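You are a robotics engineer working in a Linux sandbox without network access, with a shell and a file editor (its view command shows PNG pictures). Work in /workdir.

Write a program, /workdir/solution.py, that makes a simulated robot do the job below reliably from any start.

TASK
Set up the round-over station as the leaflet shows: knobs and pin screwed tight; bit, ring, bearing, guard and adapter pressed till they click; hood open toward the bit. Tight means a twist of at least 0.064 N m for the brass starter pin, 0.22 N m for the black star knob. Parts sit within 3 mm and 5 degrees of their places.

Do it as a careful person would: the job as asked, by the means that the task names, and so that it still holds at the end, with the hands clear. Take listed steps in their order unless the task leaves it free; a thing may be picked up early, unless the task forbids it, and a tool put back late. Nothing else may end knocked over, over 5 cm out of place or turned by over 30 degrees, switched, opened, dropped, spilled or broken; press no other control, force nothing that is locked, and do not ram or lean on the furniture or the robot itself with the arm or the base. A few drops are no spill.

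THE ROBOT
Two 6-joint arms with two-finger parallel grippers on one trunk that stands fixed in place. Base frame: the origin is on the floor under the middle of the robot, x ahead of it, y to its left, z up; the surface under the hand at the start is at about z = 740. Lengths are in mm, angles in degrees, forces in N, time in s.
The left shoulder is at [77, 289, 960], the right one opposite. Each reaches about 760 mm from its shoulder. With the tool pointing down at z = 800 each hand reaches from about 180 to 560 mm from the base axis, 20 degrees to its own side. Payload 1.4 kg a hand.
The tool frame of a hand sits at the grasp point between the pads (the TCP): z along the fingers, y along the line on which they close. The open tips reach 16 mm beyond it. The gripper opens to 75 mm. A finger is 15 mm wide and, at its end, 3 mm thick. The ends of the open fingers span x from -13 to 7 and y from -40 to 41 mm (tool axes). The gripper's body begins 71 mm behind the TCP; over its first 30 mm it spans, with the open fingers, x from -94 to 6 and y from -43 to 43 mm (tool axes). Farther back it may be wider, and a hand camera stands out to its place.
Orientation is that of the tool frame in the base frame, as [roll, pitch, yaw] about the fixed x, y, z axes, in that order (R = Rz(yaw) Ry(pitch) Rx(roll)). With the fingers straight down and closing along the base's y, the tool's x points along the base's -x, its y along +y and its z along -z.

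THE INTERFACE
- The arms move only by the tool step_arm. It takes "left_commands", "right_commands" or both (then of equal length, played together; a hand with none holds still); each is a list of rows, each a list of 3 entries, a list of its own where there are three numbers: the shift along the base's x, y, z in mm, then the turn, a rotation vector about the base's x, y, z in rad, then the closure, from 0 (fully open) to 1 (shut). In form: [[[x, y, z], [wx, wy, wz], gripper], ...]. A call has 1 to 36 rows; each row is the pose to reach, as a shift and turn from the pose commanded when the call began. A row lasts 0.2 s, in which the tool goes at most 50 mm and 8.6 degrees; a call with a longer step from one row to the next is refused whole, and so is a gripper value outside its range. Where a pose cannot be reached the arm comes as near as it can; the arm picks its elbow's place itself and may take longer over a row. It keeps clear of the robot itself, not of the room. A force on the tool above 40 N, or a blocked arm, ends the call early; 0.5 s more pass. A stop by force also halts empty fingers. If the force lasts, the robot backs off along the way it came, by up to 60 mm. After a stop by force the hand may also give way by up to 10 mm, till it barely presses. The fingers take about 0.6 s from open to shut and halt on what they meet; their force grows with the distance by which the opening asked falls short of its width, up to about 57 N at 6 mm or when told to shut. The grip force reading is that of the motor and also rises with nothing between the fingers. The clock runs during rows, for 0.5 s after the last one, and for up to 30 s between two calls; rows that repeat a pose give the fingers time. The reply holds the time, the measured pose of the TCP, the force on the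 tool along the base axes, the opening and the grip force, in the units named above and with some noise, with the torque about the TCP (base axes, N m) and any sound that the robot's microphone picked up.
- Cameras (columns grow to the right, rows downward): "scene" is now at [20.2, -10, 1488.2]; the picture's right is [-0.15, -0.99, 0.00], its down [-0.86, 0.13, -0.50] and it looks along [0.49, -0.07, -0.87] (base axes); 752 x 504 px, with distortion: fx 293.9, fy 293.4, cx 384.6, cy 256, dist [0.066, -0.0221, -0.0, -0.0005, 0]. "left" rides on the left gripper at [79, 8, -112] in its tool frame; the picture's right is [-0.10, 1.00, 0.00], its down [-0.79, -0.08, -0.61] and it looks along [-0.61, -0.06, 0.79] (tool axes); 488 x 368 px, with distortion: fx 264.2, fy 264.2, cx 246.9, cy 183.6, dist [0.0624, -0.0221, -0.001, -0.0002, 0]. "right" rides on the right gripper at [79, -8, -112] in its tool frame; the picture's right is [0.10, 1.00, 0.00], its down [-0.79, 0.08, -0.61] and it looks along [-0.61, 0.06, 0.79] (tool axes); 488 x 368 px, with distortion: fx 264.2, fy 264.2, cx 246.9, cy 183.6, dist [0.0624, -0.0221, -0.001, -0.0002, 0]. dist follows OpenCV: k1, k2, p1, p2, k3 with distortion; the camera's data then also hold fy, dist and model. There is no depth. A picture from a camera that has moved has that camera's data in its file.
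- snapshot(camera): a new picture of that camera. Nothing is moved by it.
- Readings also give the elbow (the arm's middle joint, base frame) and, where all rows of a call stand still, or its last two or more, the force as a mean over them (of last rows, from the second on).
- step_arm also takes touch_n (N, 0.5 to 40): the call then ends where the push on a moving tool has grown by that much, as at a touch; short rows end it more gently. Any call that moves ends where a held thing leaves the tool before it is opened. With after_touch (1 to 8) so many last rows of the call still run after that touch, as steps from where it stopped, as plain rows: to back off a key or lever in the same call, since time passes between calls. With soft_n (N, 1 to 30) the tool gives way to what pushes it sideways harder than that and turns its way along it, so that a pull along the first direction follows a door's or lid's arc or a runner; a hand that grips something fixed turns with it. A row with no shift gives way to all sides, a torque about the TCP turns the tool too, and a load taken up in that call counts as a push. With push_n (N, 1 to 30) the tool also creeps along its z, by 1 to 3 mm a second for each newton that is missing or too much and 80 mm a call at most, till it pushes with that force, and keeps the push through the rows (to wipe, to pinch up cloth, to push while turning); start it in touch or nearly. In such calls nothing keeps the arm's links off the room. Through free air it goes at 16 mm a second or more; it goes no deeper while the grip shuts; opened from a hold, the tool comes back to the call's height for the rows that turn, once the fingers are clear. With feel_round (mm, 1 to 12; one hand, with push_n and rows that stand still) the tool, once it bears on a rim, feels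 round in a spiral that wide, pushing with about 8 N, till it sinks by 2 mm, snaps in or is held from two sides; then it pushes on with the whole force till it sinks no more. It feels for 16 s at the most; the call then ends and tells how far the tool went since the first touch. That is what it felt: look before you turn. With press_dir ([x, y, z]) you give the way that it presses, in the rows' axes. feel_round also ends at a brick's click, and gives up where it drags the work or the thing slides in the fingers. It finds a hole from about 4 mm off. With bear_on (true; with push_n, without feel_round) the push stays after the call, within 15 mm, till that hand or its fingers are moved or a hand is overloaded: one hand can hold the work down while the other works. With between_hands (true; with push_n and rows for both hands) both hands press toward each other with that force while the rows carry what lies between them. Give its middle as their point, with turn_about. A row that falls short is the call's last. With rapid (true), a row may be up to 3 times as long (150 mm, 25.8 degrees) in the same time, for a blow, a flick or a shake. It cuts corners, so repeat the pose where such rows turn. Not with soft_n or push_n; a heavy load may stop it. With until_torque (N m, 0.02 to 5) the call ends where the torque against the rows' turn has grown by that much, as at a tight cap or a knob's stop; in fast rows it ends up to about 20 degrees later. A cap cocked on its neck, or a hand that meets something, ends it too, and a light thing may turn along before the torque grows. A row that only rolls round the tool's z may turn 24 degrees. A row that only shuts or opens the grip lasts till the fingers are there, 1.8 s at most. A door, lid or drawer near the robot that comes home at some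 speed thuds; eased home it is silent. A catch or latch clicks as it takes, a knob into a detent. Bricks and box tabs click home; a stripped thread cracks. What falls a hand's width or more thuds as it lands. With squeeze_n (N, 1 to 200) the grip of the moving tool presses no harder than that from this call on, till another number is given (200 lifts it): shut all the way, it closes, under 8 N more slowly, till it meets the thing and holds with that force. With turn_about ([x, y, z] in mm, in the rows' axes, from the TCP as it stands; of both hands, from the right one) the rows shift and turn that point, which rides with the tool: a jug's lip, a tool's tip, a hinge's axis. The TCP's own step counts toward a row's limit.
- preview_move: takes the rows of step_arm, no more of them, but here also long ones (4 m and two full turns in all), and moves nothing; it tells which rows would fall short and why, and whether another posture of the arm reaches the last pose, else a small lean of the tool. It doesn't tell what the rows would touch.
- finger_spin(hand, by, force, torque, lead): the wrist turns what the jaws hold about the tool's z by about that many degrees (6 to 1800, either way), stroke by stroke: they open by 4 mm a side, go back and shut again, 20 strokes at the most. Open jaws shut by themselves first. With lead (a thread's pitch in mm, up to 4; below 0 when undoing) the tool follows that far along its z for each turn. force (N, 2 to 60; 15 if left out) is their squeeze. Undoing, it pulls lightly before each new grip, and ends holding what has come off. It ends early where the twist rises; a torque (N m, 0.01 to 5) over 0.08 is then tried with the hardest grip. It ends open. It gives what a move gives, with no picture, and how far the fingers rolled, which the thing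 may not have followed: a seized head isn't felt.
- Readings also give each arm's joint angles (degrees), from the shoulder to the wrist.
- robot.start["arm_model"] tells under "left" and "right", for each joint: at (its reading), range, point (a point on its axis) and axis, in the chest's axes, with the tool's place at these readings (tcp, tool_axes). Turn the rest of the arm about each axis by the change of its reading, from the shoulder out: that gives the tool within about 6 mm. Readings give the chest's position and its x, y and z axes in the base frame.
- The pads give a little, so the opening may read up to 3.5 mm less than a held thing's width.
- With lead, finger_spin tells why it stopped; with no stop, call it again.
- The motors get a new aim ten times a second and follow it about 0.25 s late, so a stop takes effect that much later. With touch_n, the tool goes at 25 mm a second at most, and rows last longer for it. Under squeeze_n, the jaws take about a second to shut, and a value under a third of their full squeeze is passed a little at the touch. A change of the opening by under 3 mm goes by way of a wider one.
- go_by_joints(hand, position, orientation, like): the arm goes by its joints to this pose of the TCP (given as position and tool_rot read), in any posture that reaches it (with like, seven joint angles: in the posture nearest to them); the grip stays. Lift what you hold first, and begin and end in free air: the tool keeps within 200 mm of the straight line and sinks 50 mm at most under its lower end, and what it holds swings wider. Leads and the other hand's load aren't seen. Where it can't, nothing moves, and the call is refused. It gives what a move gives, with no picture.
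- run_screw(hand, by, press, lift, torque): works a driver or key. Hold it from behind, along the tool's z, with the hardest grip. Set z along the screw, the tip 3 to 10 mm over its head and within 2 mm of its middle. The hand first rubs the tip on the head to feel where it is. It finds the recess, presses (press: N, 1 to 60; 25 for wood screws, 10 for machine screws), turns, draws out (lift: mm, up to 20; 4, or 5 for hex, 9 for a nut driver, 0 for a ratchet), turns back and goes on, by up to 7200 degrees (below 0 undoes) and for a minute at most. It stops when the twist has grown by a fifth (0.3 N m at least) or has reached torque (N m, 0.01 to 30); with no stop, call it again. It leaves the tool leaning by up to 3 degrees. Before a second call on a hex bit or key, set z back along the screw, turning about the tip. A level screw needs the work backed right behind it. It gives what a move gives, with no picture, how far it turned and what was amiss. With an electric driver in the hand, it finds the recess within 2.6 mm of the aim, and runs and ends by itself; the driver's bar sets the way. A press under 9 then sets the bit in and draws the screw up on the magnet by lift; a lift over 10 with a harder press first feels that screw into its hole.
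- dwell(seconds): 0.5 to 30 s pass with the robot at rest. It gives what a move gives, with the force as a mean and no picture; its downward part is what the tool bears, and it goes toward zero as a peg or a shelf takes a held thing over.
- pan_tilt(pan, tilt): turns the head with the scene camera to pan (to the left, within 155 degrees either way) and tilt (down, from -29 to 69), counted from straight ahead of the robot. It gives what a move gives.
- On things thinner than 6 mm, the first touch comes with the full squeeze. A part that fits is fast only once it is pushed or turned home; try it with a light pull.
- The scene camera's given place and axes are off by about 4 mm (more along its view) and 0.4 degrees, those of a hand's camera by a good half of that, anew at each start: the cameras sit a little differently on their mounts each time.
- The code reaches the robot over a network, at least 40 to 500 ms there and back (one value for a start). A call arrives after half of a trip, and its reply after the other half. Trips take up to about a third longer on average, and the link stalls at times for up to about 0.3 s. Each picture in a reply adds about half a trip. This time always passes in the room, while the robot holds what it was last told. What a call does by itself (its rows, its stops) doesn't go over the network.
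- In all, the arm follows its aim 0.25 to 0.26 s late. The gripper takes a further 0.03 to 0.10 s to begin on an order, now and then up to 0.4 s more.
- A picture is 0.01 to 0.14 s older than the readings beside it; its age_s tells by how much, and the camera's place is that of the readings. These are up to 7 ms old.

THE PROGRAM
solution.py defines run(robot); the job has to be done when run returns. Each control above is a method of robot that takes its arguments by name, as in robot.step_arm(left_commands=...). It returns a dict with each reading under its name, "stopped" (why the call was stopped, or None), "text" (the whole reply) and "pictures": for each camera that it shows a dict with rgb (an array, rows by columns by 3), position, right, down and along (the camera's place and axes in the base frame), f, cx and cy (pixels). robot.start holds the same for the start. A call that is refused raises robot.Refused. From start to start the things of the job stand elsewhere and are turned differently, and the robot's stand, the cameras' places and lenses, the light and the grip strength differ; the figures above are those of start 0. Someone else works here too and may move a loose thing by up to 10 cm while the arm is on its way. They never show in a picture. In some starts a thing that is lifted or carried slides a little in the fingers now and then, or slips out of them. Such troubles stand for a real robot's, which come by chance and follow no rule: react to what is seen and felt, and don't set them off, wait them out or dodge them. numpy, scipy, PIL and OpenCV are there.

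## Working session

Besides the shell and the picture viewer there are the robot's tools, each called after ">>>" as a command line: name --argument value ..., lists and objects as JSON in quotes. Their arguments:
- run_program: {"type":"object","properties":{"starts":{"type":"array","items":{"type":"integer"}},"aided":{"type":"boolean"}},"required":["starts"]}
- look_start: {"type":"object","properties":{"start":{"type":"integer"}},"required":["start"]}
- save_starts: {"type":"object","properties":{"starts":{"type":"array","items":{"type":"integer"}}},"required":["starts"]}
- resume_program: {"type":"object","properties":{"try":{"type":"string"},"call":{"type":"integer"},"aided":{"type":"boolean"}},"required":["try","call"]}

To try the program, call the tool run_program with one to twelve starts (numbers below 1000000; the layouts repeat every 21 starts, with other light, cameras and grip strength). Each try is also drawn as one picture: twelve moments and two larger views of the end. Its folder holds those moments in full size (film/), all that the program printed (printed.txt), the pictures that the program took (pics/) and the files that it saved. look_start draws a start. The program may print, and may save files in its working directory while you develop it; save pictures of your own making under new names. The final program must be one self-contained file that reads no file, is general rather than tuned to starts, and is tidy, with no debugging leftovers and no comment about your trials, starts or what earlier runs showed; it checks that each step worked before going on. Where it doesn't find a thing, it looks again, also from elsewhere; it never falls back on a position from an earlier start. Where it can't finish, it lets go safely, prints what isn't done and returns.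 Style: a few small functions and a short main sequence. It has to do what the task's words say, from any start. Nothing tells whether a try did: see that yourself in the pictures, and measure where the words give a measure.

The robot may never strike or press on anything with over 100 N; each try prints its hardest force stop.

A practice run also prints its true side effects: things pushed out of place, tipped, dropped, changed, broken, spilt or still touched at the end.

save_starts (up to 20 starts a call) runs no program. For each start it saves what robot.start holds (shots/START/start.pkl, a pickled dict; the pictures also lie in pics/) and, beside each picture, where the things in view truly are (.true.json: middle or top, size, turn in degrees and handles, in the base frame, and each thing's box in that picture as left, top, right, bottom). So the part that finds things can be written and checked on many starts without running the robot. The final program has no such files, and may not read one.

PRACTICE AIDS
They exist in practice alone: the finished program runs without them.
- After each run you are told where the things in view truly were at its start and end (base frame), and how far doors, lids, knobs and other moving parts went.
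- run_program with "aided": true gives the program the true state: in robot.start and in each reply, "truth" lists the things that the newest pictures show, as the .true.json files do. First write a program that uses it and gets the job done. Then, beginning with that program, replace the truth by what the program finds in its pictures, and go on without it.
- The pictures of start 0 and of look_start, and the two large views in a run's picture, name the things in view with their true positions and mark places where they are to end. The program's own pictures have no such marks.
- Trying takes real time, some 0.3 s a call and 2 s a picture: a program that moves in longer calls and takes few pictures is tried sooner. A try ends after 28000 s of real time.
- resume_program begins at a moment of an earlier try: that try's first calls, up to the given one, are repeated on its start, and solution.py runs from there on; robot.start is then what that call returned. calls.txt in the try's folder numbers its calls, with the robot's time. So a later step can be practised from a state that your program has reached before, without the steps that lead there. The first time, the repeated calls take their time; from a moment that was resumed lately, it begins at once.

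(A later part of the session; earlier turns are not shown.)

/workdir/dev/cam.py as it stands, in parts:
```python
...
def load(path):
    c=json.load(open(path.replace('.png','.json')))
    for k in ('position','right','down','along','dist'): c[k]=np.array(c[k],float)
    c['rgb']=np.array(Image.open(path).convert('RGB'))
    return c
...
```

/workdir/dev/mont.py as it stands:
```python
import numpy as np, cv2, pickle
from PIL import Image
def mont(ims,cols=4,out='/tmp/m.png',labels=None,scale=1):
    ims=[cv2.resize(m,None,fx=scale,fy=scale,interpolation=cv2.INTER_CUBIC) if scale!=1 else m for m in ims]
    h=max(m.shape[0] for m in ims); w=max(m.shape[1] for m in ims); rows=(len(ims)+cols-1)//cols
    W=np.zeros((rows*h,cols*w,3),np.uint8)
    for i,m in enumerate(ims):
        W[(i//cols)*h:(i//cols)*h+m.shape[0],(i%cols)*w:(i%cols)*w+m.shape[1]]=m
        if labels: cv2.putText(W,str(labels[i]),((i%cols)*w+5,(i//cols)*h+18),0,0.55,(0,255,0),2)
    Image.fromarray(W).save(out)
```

View /tmp/m.png

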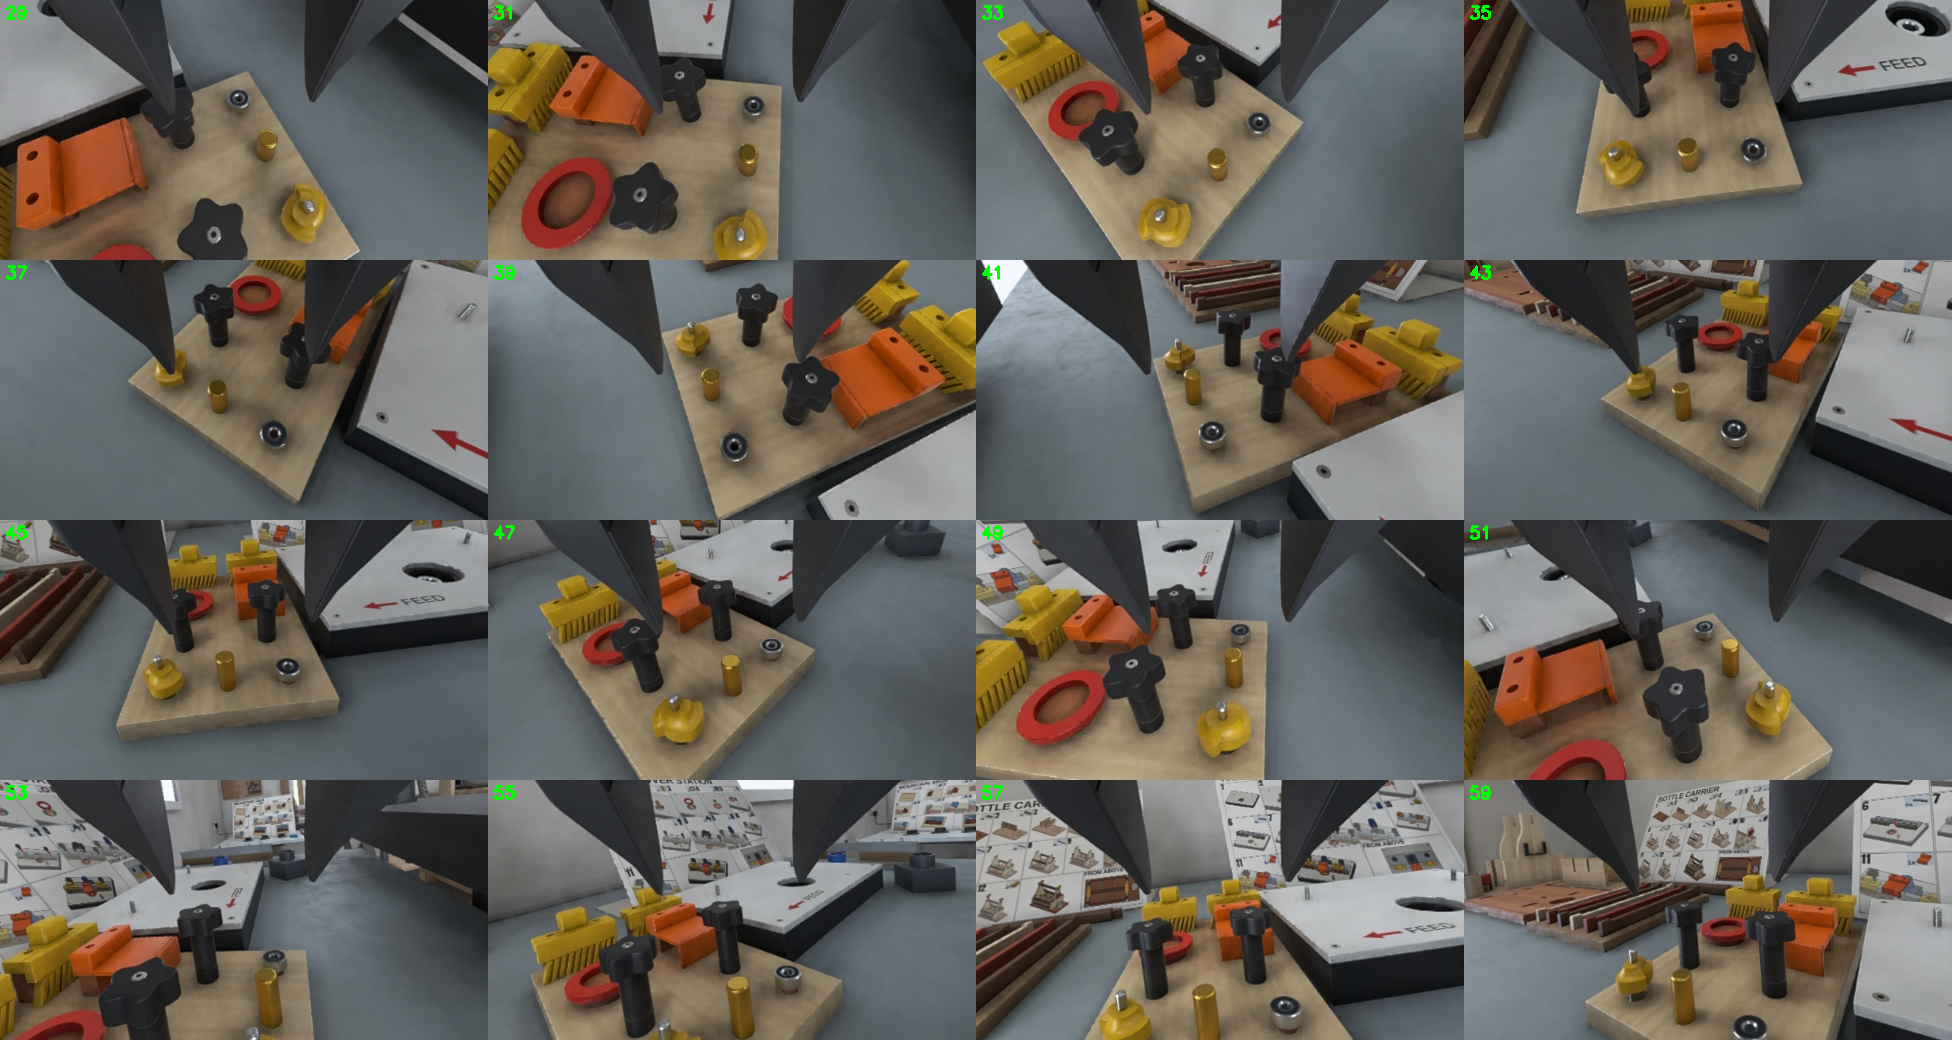

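View /tmp/m2.png

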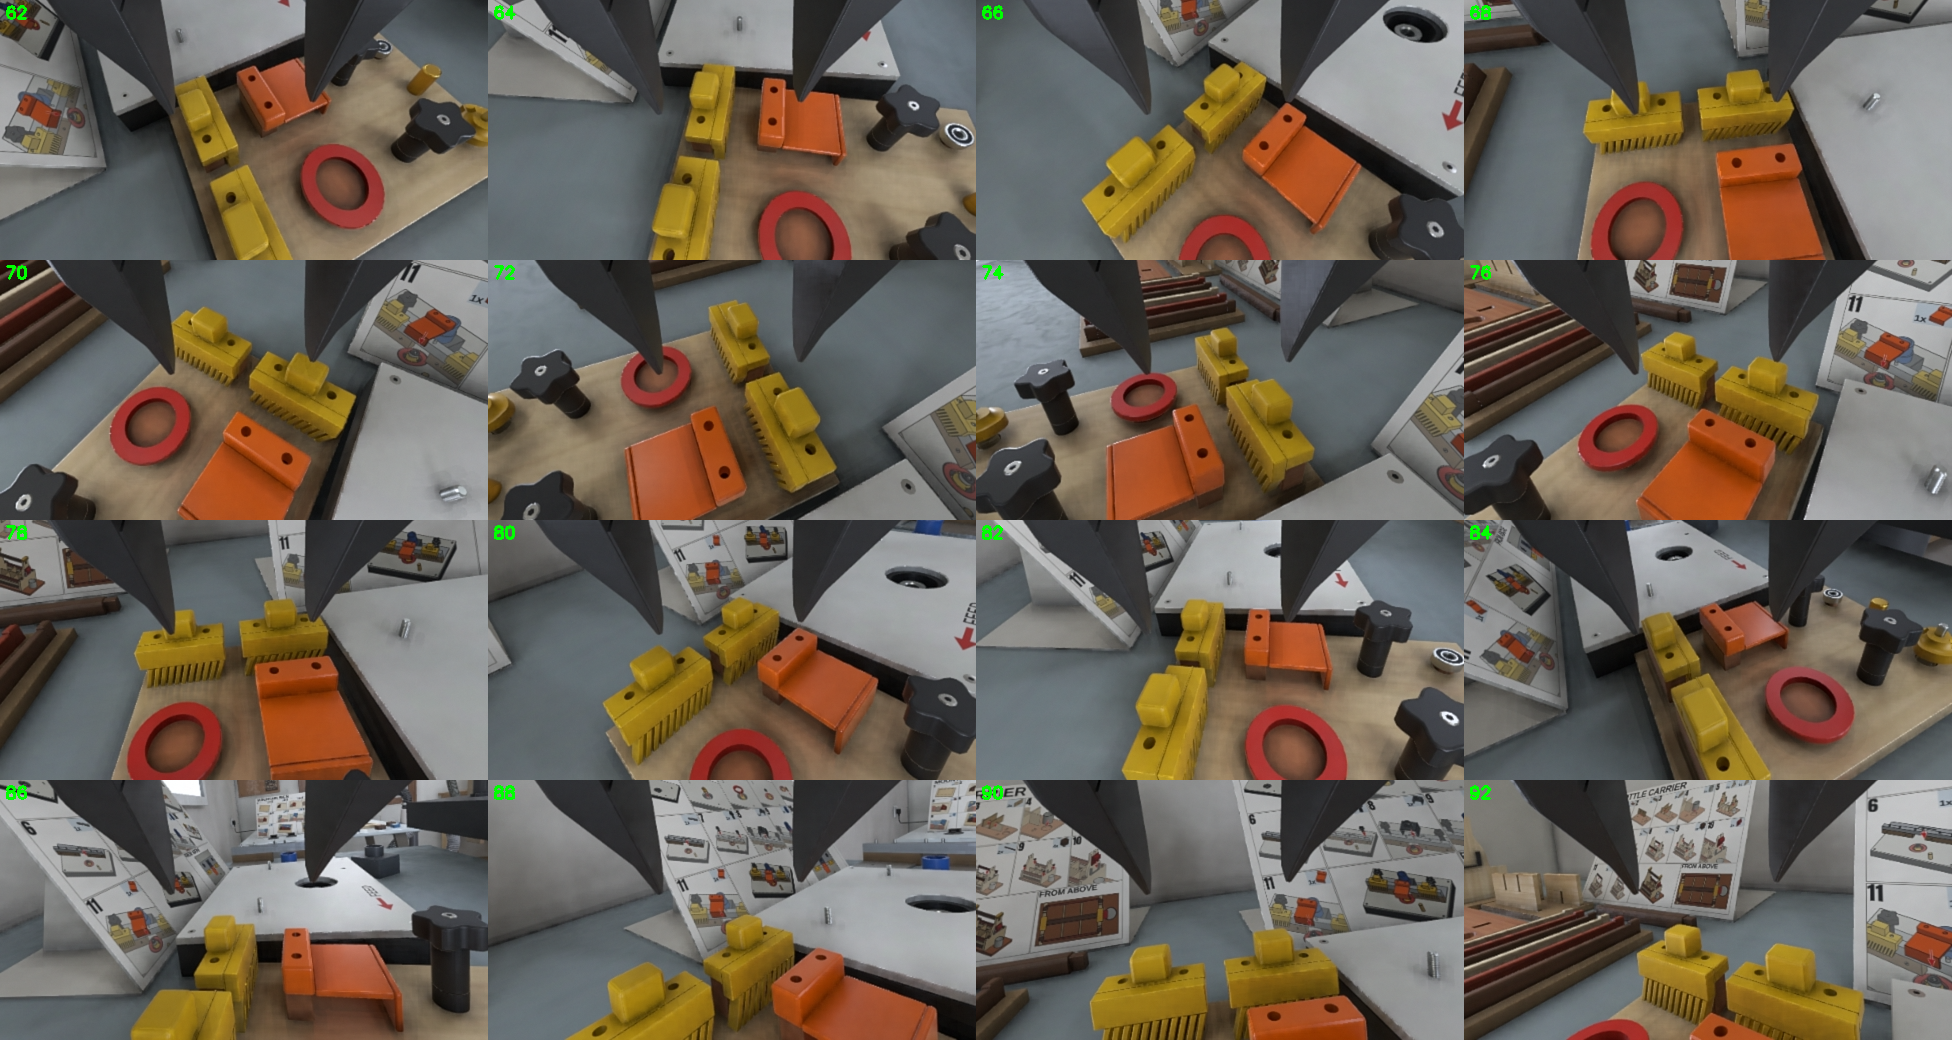

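```bash
cd /workdir; python3 - <<'E'
import sys; sys.path.insert(0,'/workdir/dev')
from mont import *
L=pickle.load(open('/workdir/runs/004_start19/log.pkl','rb'))
S=[(i,l) for i,l in enumerate(L) if 'pic' in l]
T=[(i,l) for i,l in S if 'plate' in l['tag'] and l['hand']=='right']
mont([l['pic']['rgb'][:260][::-1,::-1].copy() for i,l in T][:16],4,'/tmp/m.png',[i for i,l in T])
T=[(i,l) for i,l in S if 'hood' in l['tag']][:14]+[(i,l) for i,l in S if 'fence' in l['tag']][-10:]
mont([l['pic']['rgb'][:260][::-1,::-1].copy() for i,l in T],4,'/tmp/m2.png',[i for i,l in T])
E
```

```text
(no output)
```

View /tmp/m.png

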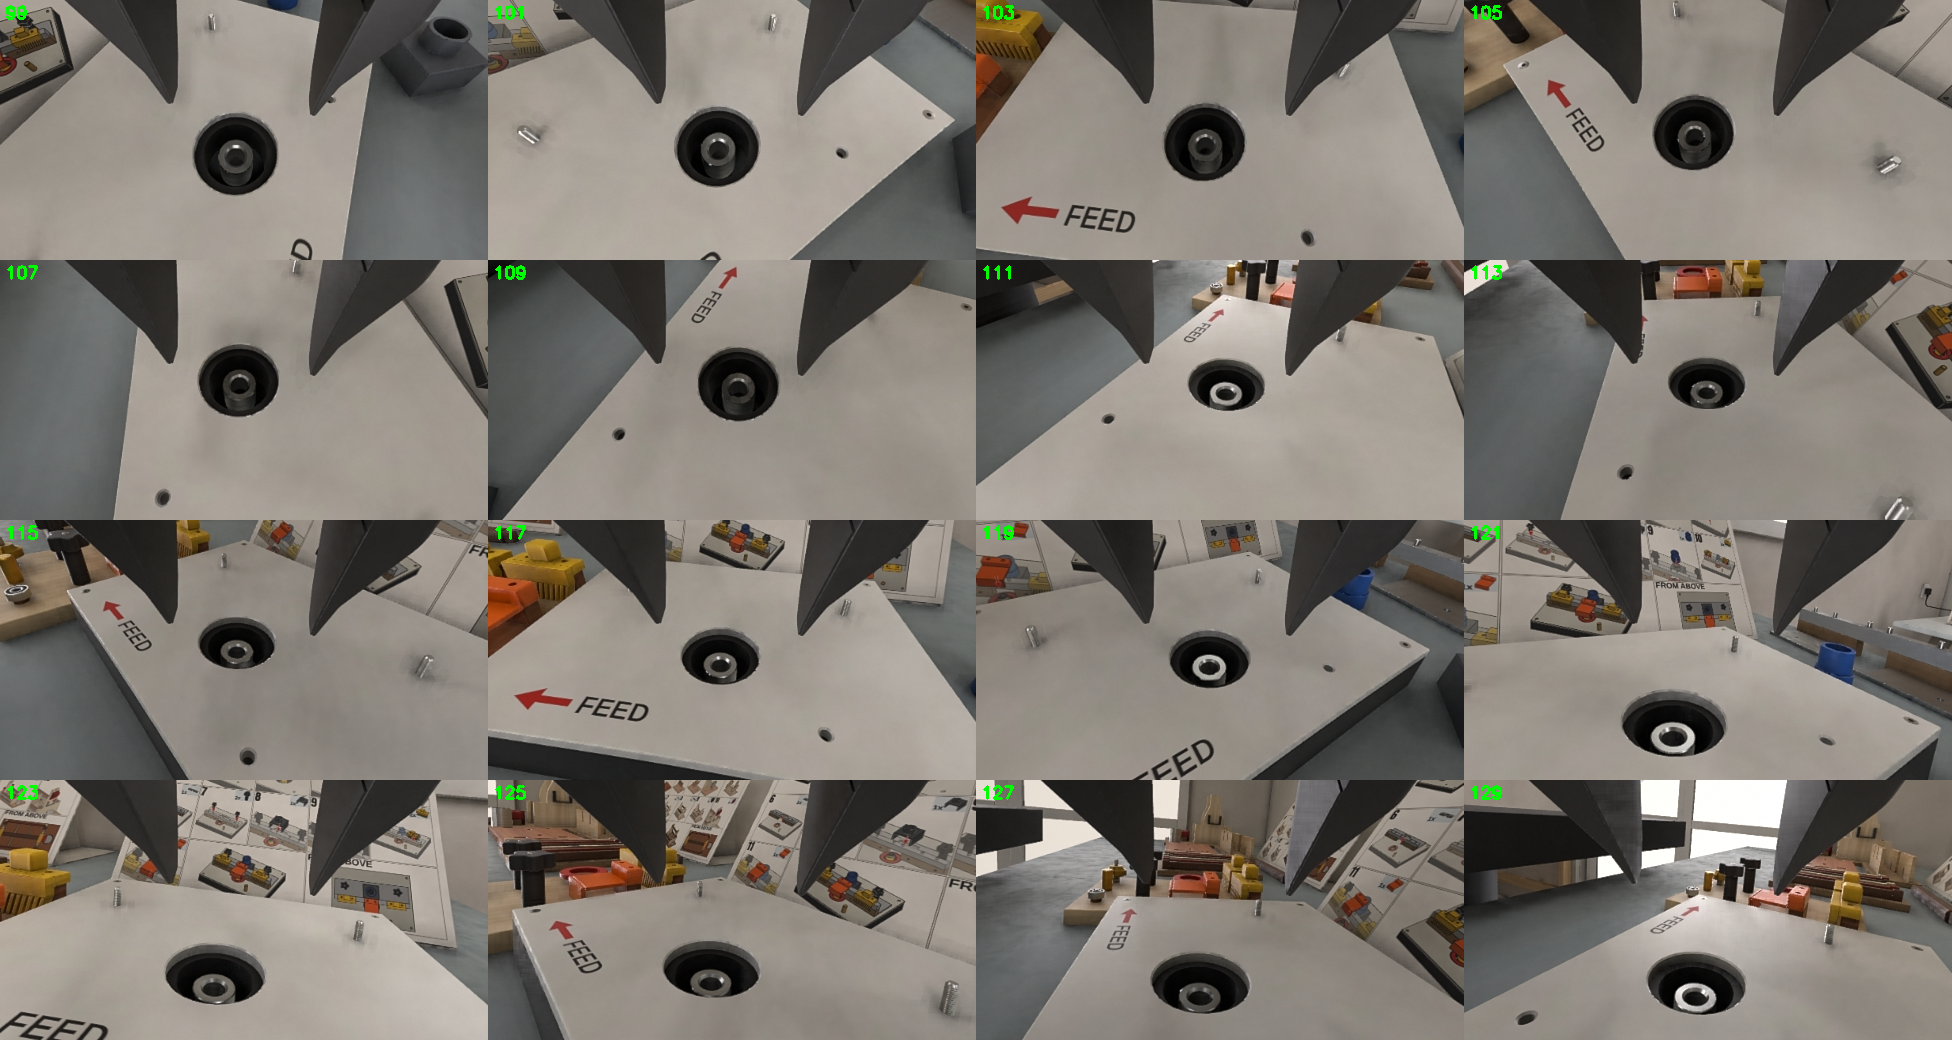

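View /tmp/m2.png

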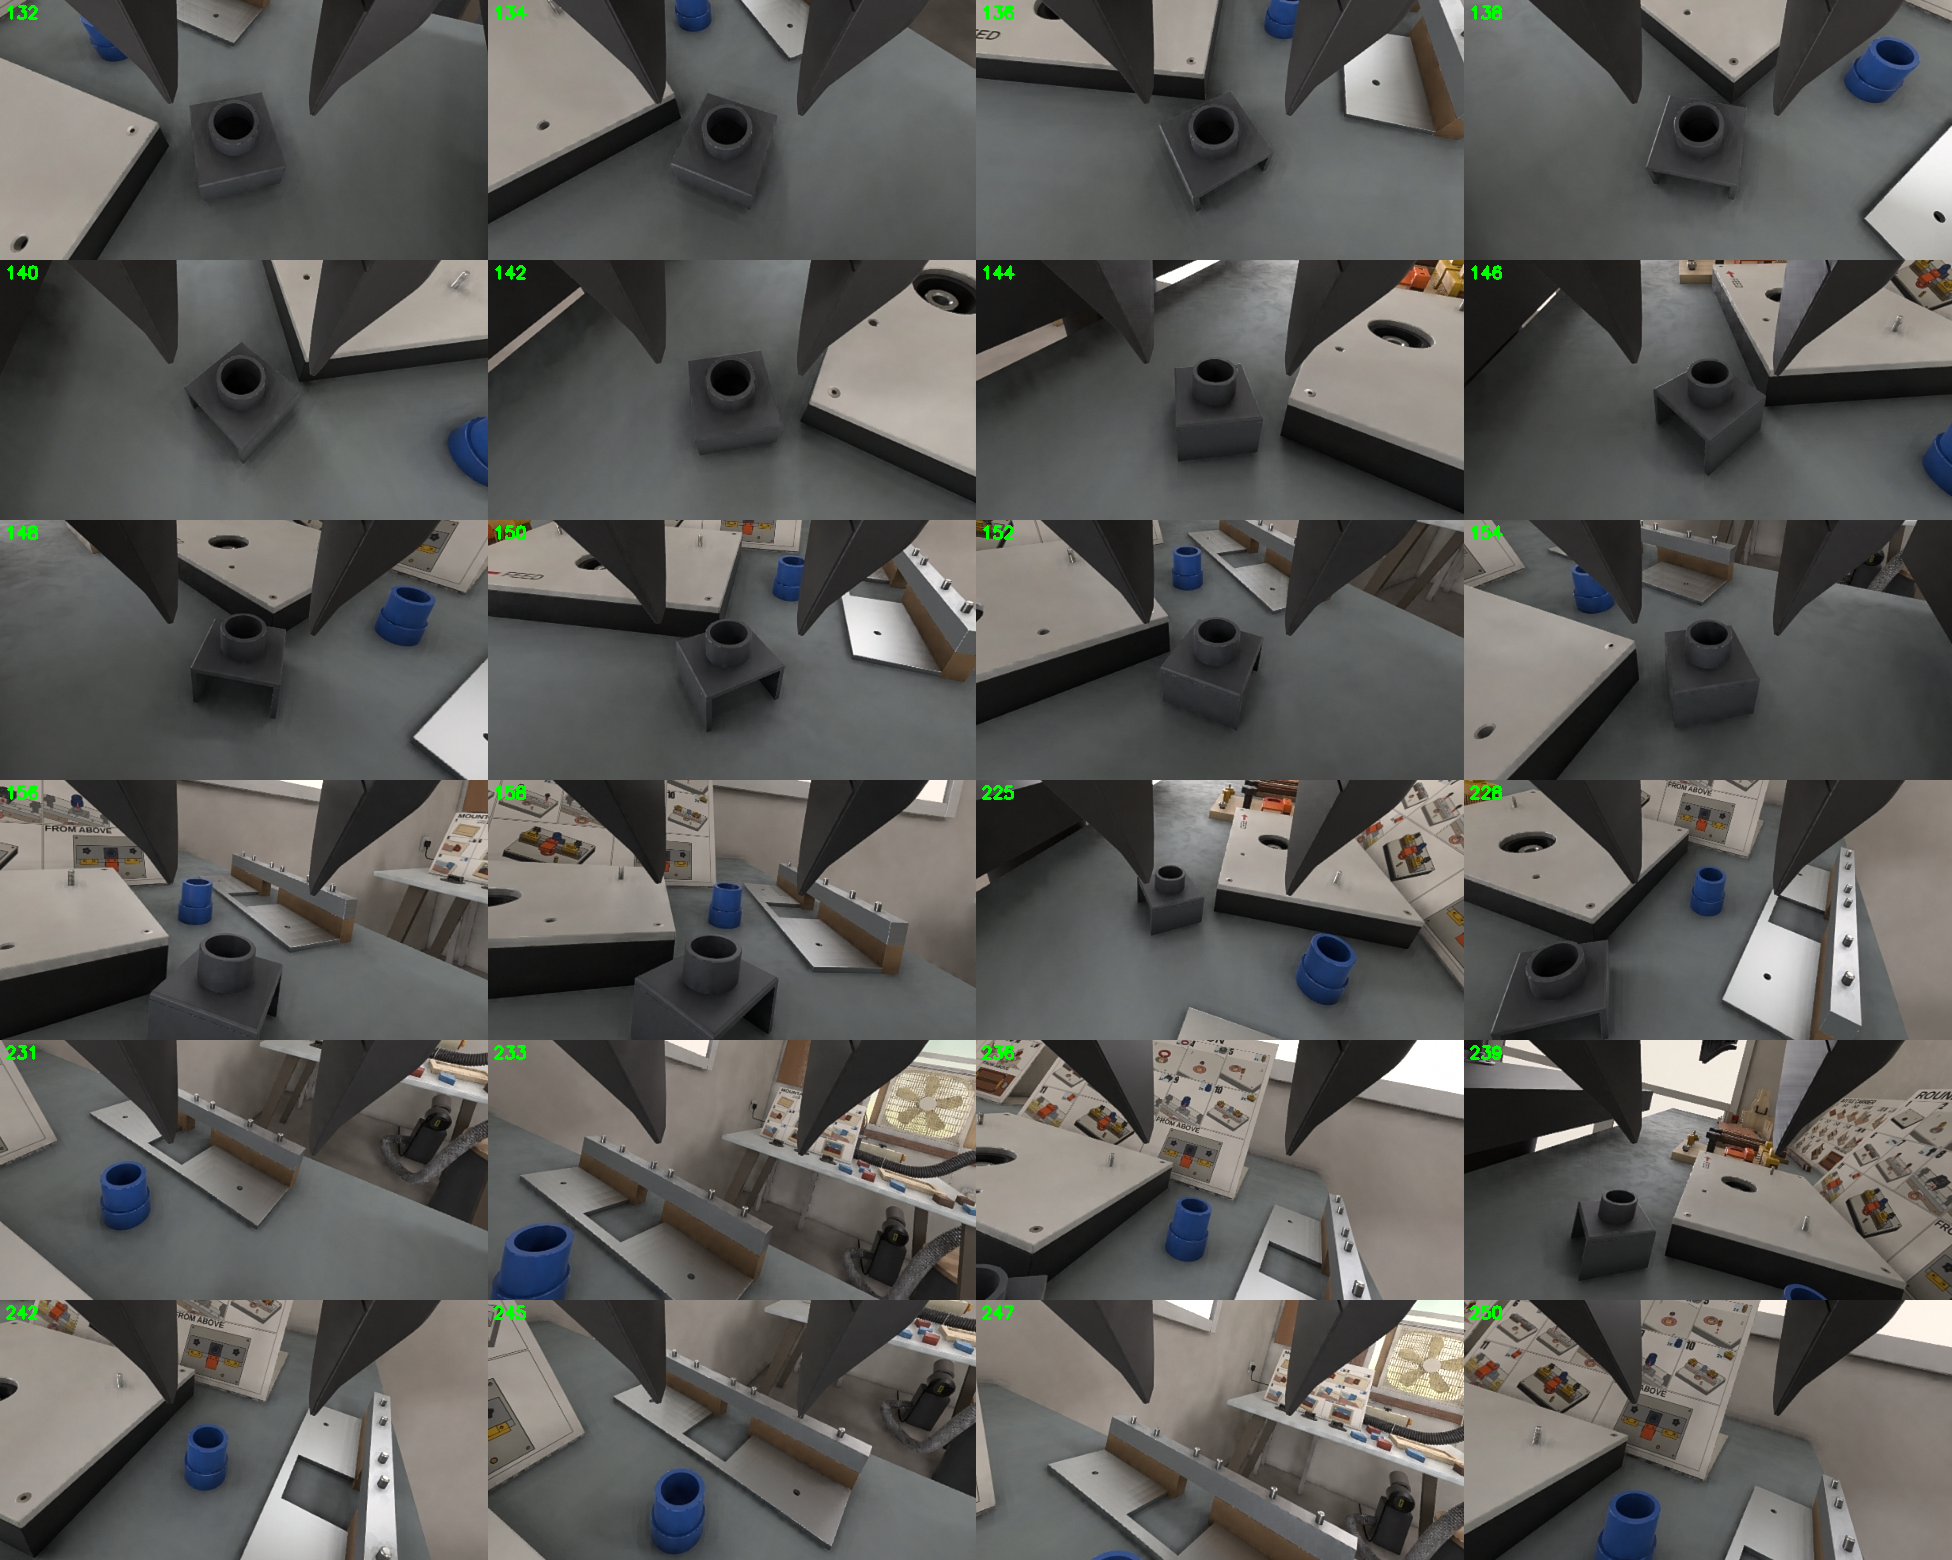

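```bash
cd /workdir; python3 - <<'E'
import sys; sys.path.insert(0,'/workdir/dev')
from mont import *
L=pickle.load(open('/workdir/runs/004_start19/log.pkl','rb'))
def cr(i,x,y,w=100,s=4.8):
    m=L[i]['pic']['rgb'][:260][::-1,::-1]; m=np.pad(m,((60,60),(60,60),(0,0)))
    return cv2.resize(m[y+60-w//2:y+60+w//2,x+60-w//2:x+60+w//2],(480,480),interpolation=cv2.INTER_CUBIC)
ims=[cr(29,305,210,80),cr(49,248,208,80),cr(59,172,198,70),cr(57,150,230,70),cr(55,300,200,50),cr(39,246,187,50),cr(59,218,215,70),cr(59,310,175,110),
 cr(31,155,195,90),cr(84,345,185,110),cr(86,345,195,140),cr(86,225,180,110),cr(90,305,195,130),cr(92,222,190,110),cr(72,305,170,130),cr(129,232,205,120)]
mont([np.clip(m*1.3,0,255).astype(np.uint8) for m in ims],4)
E
```

```text
(no output)
```

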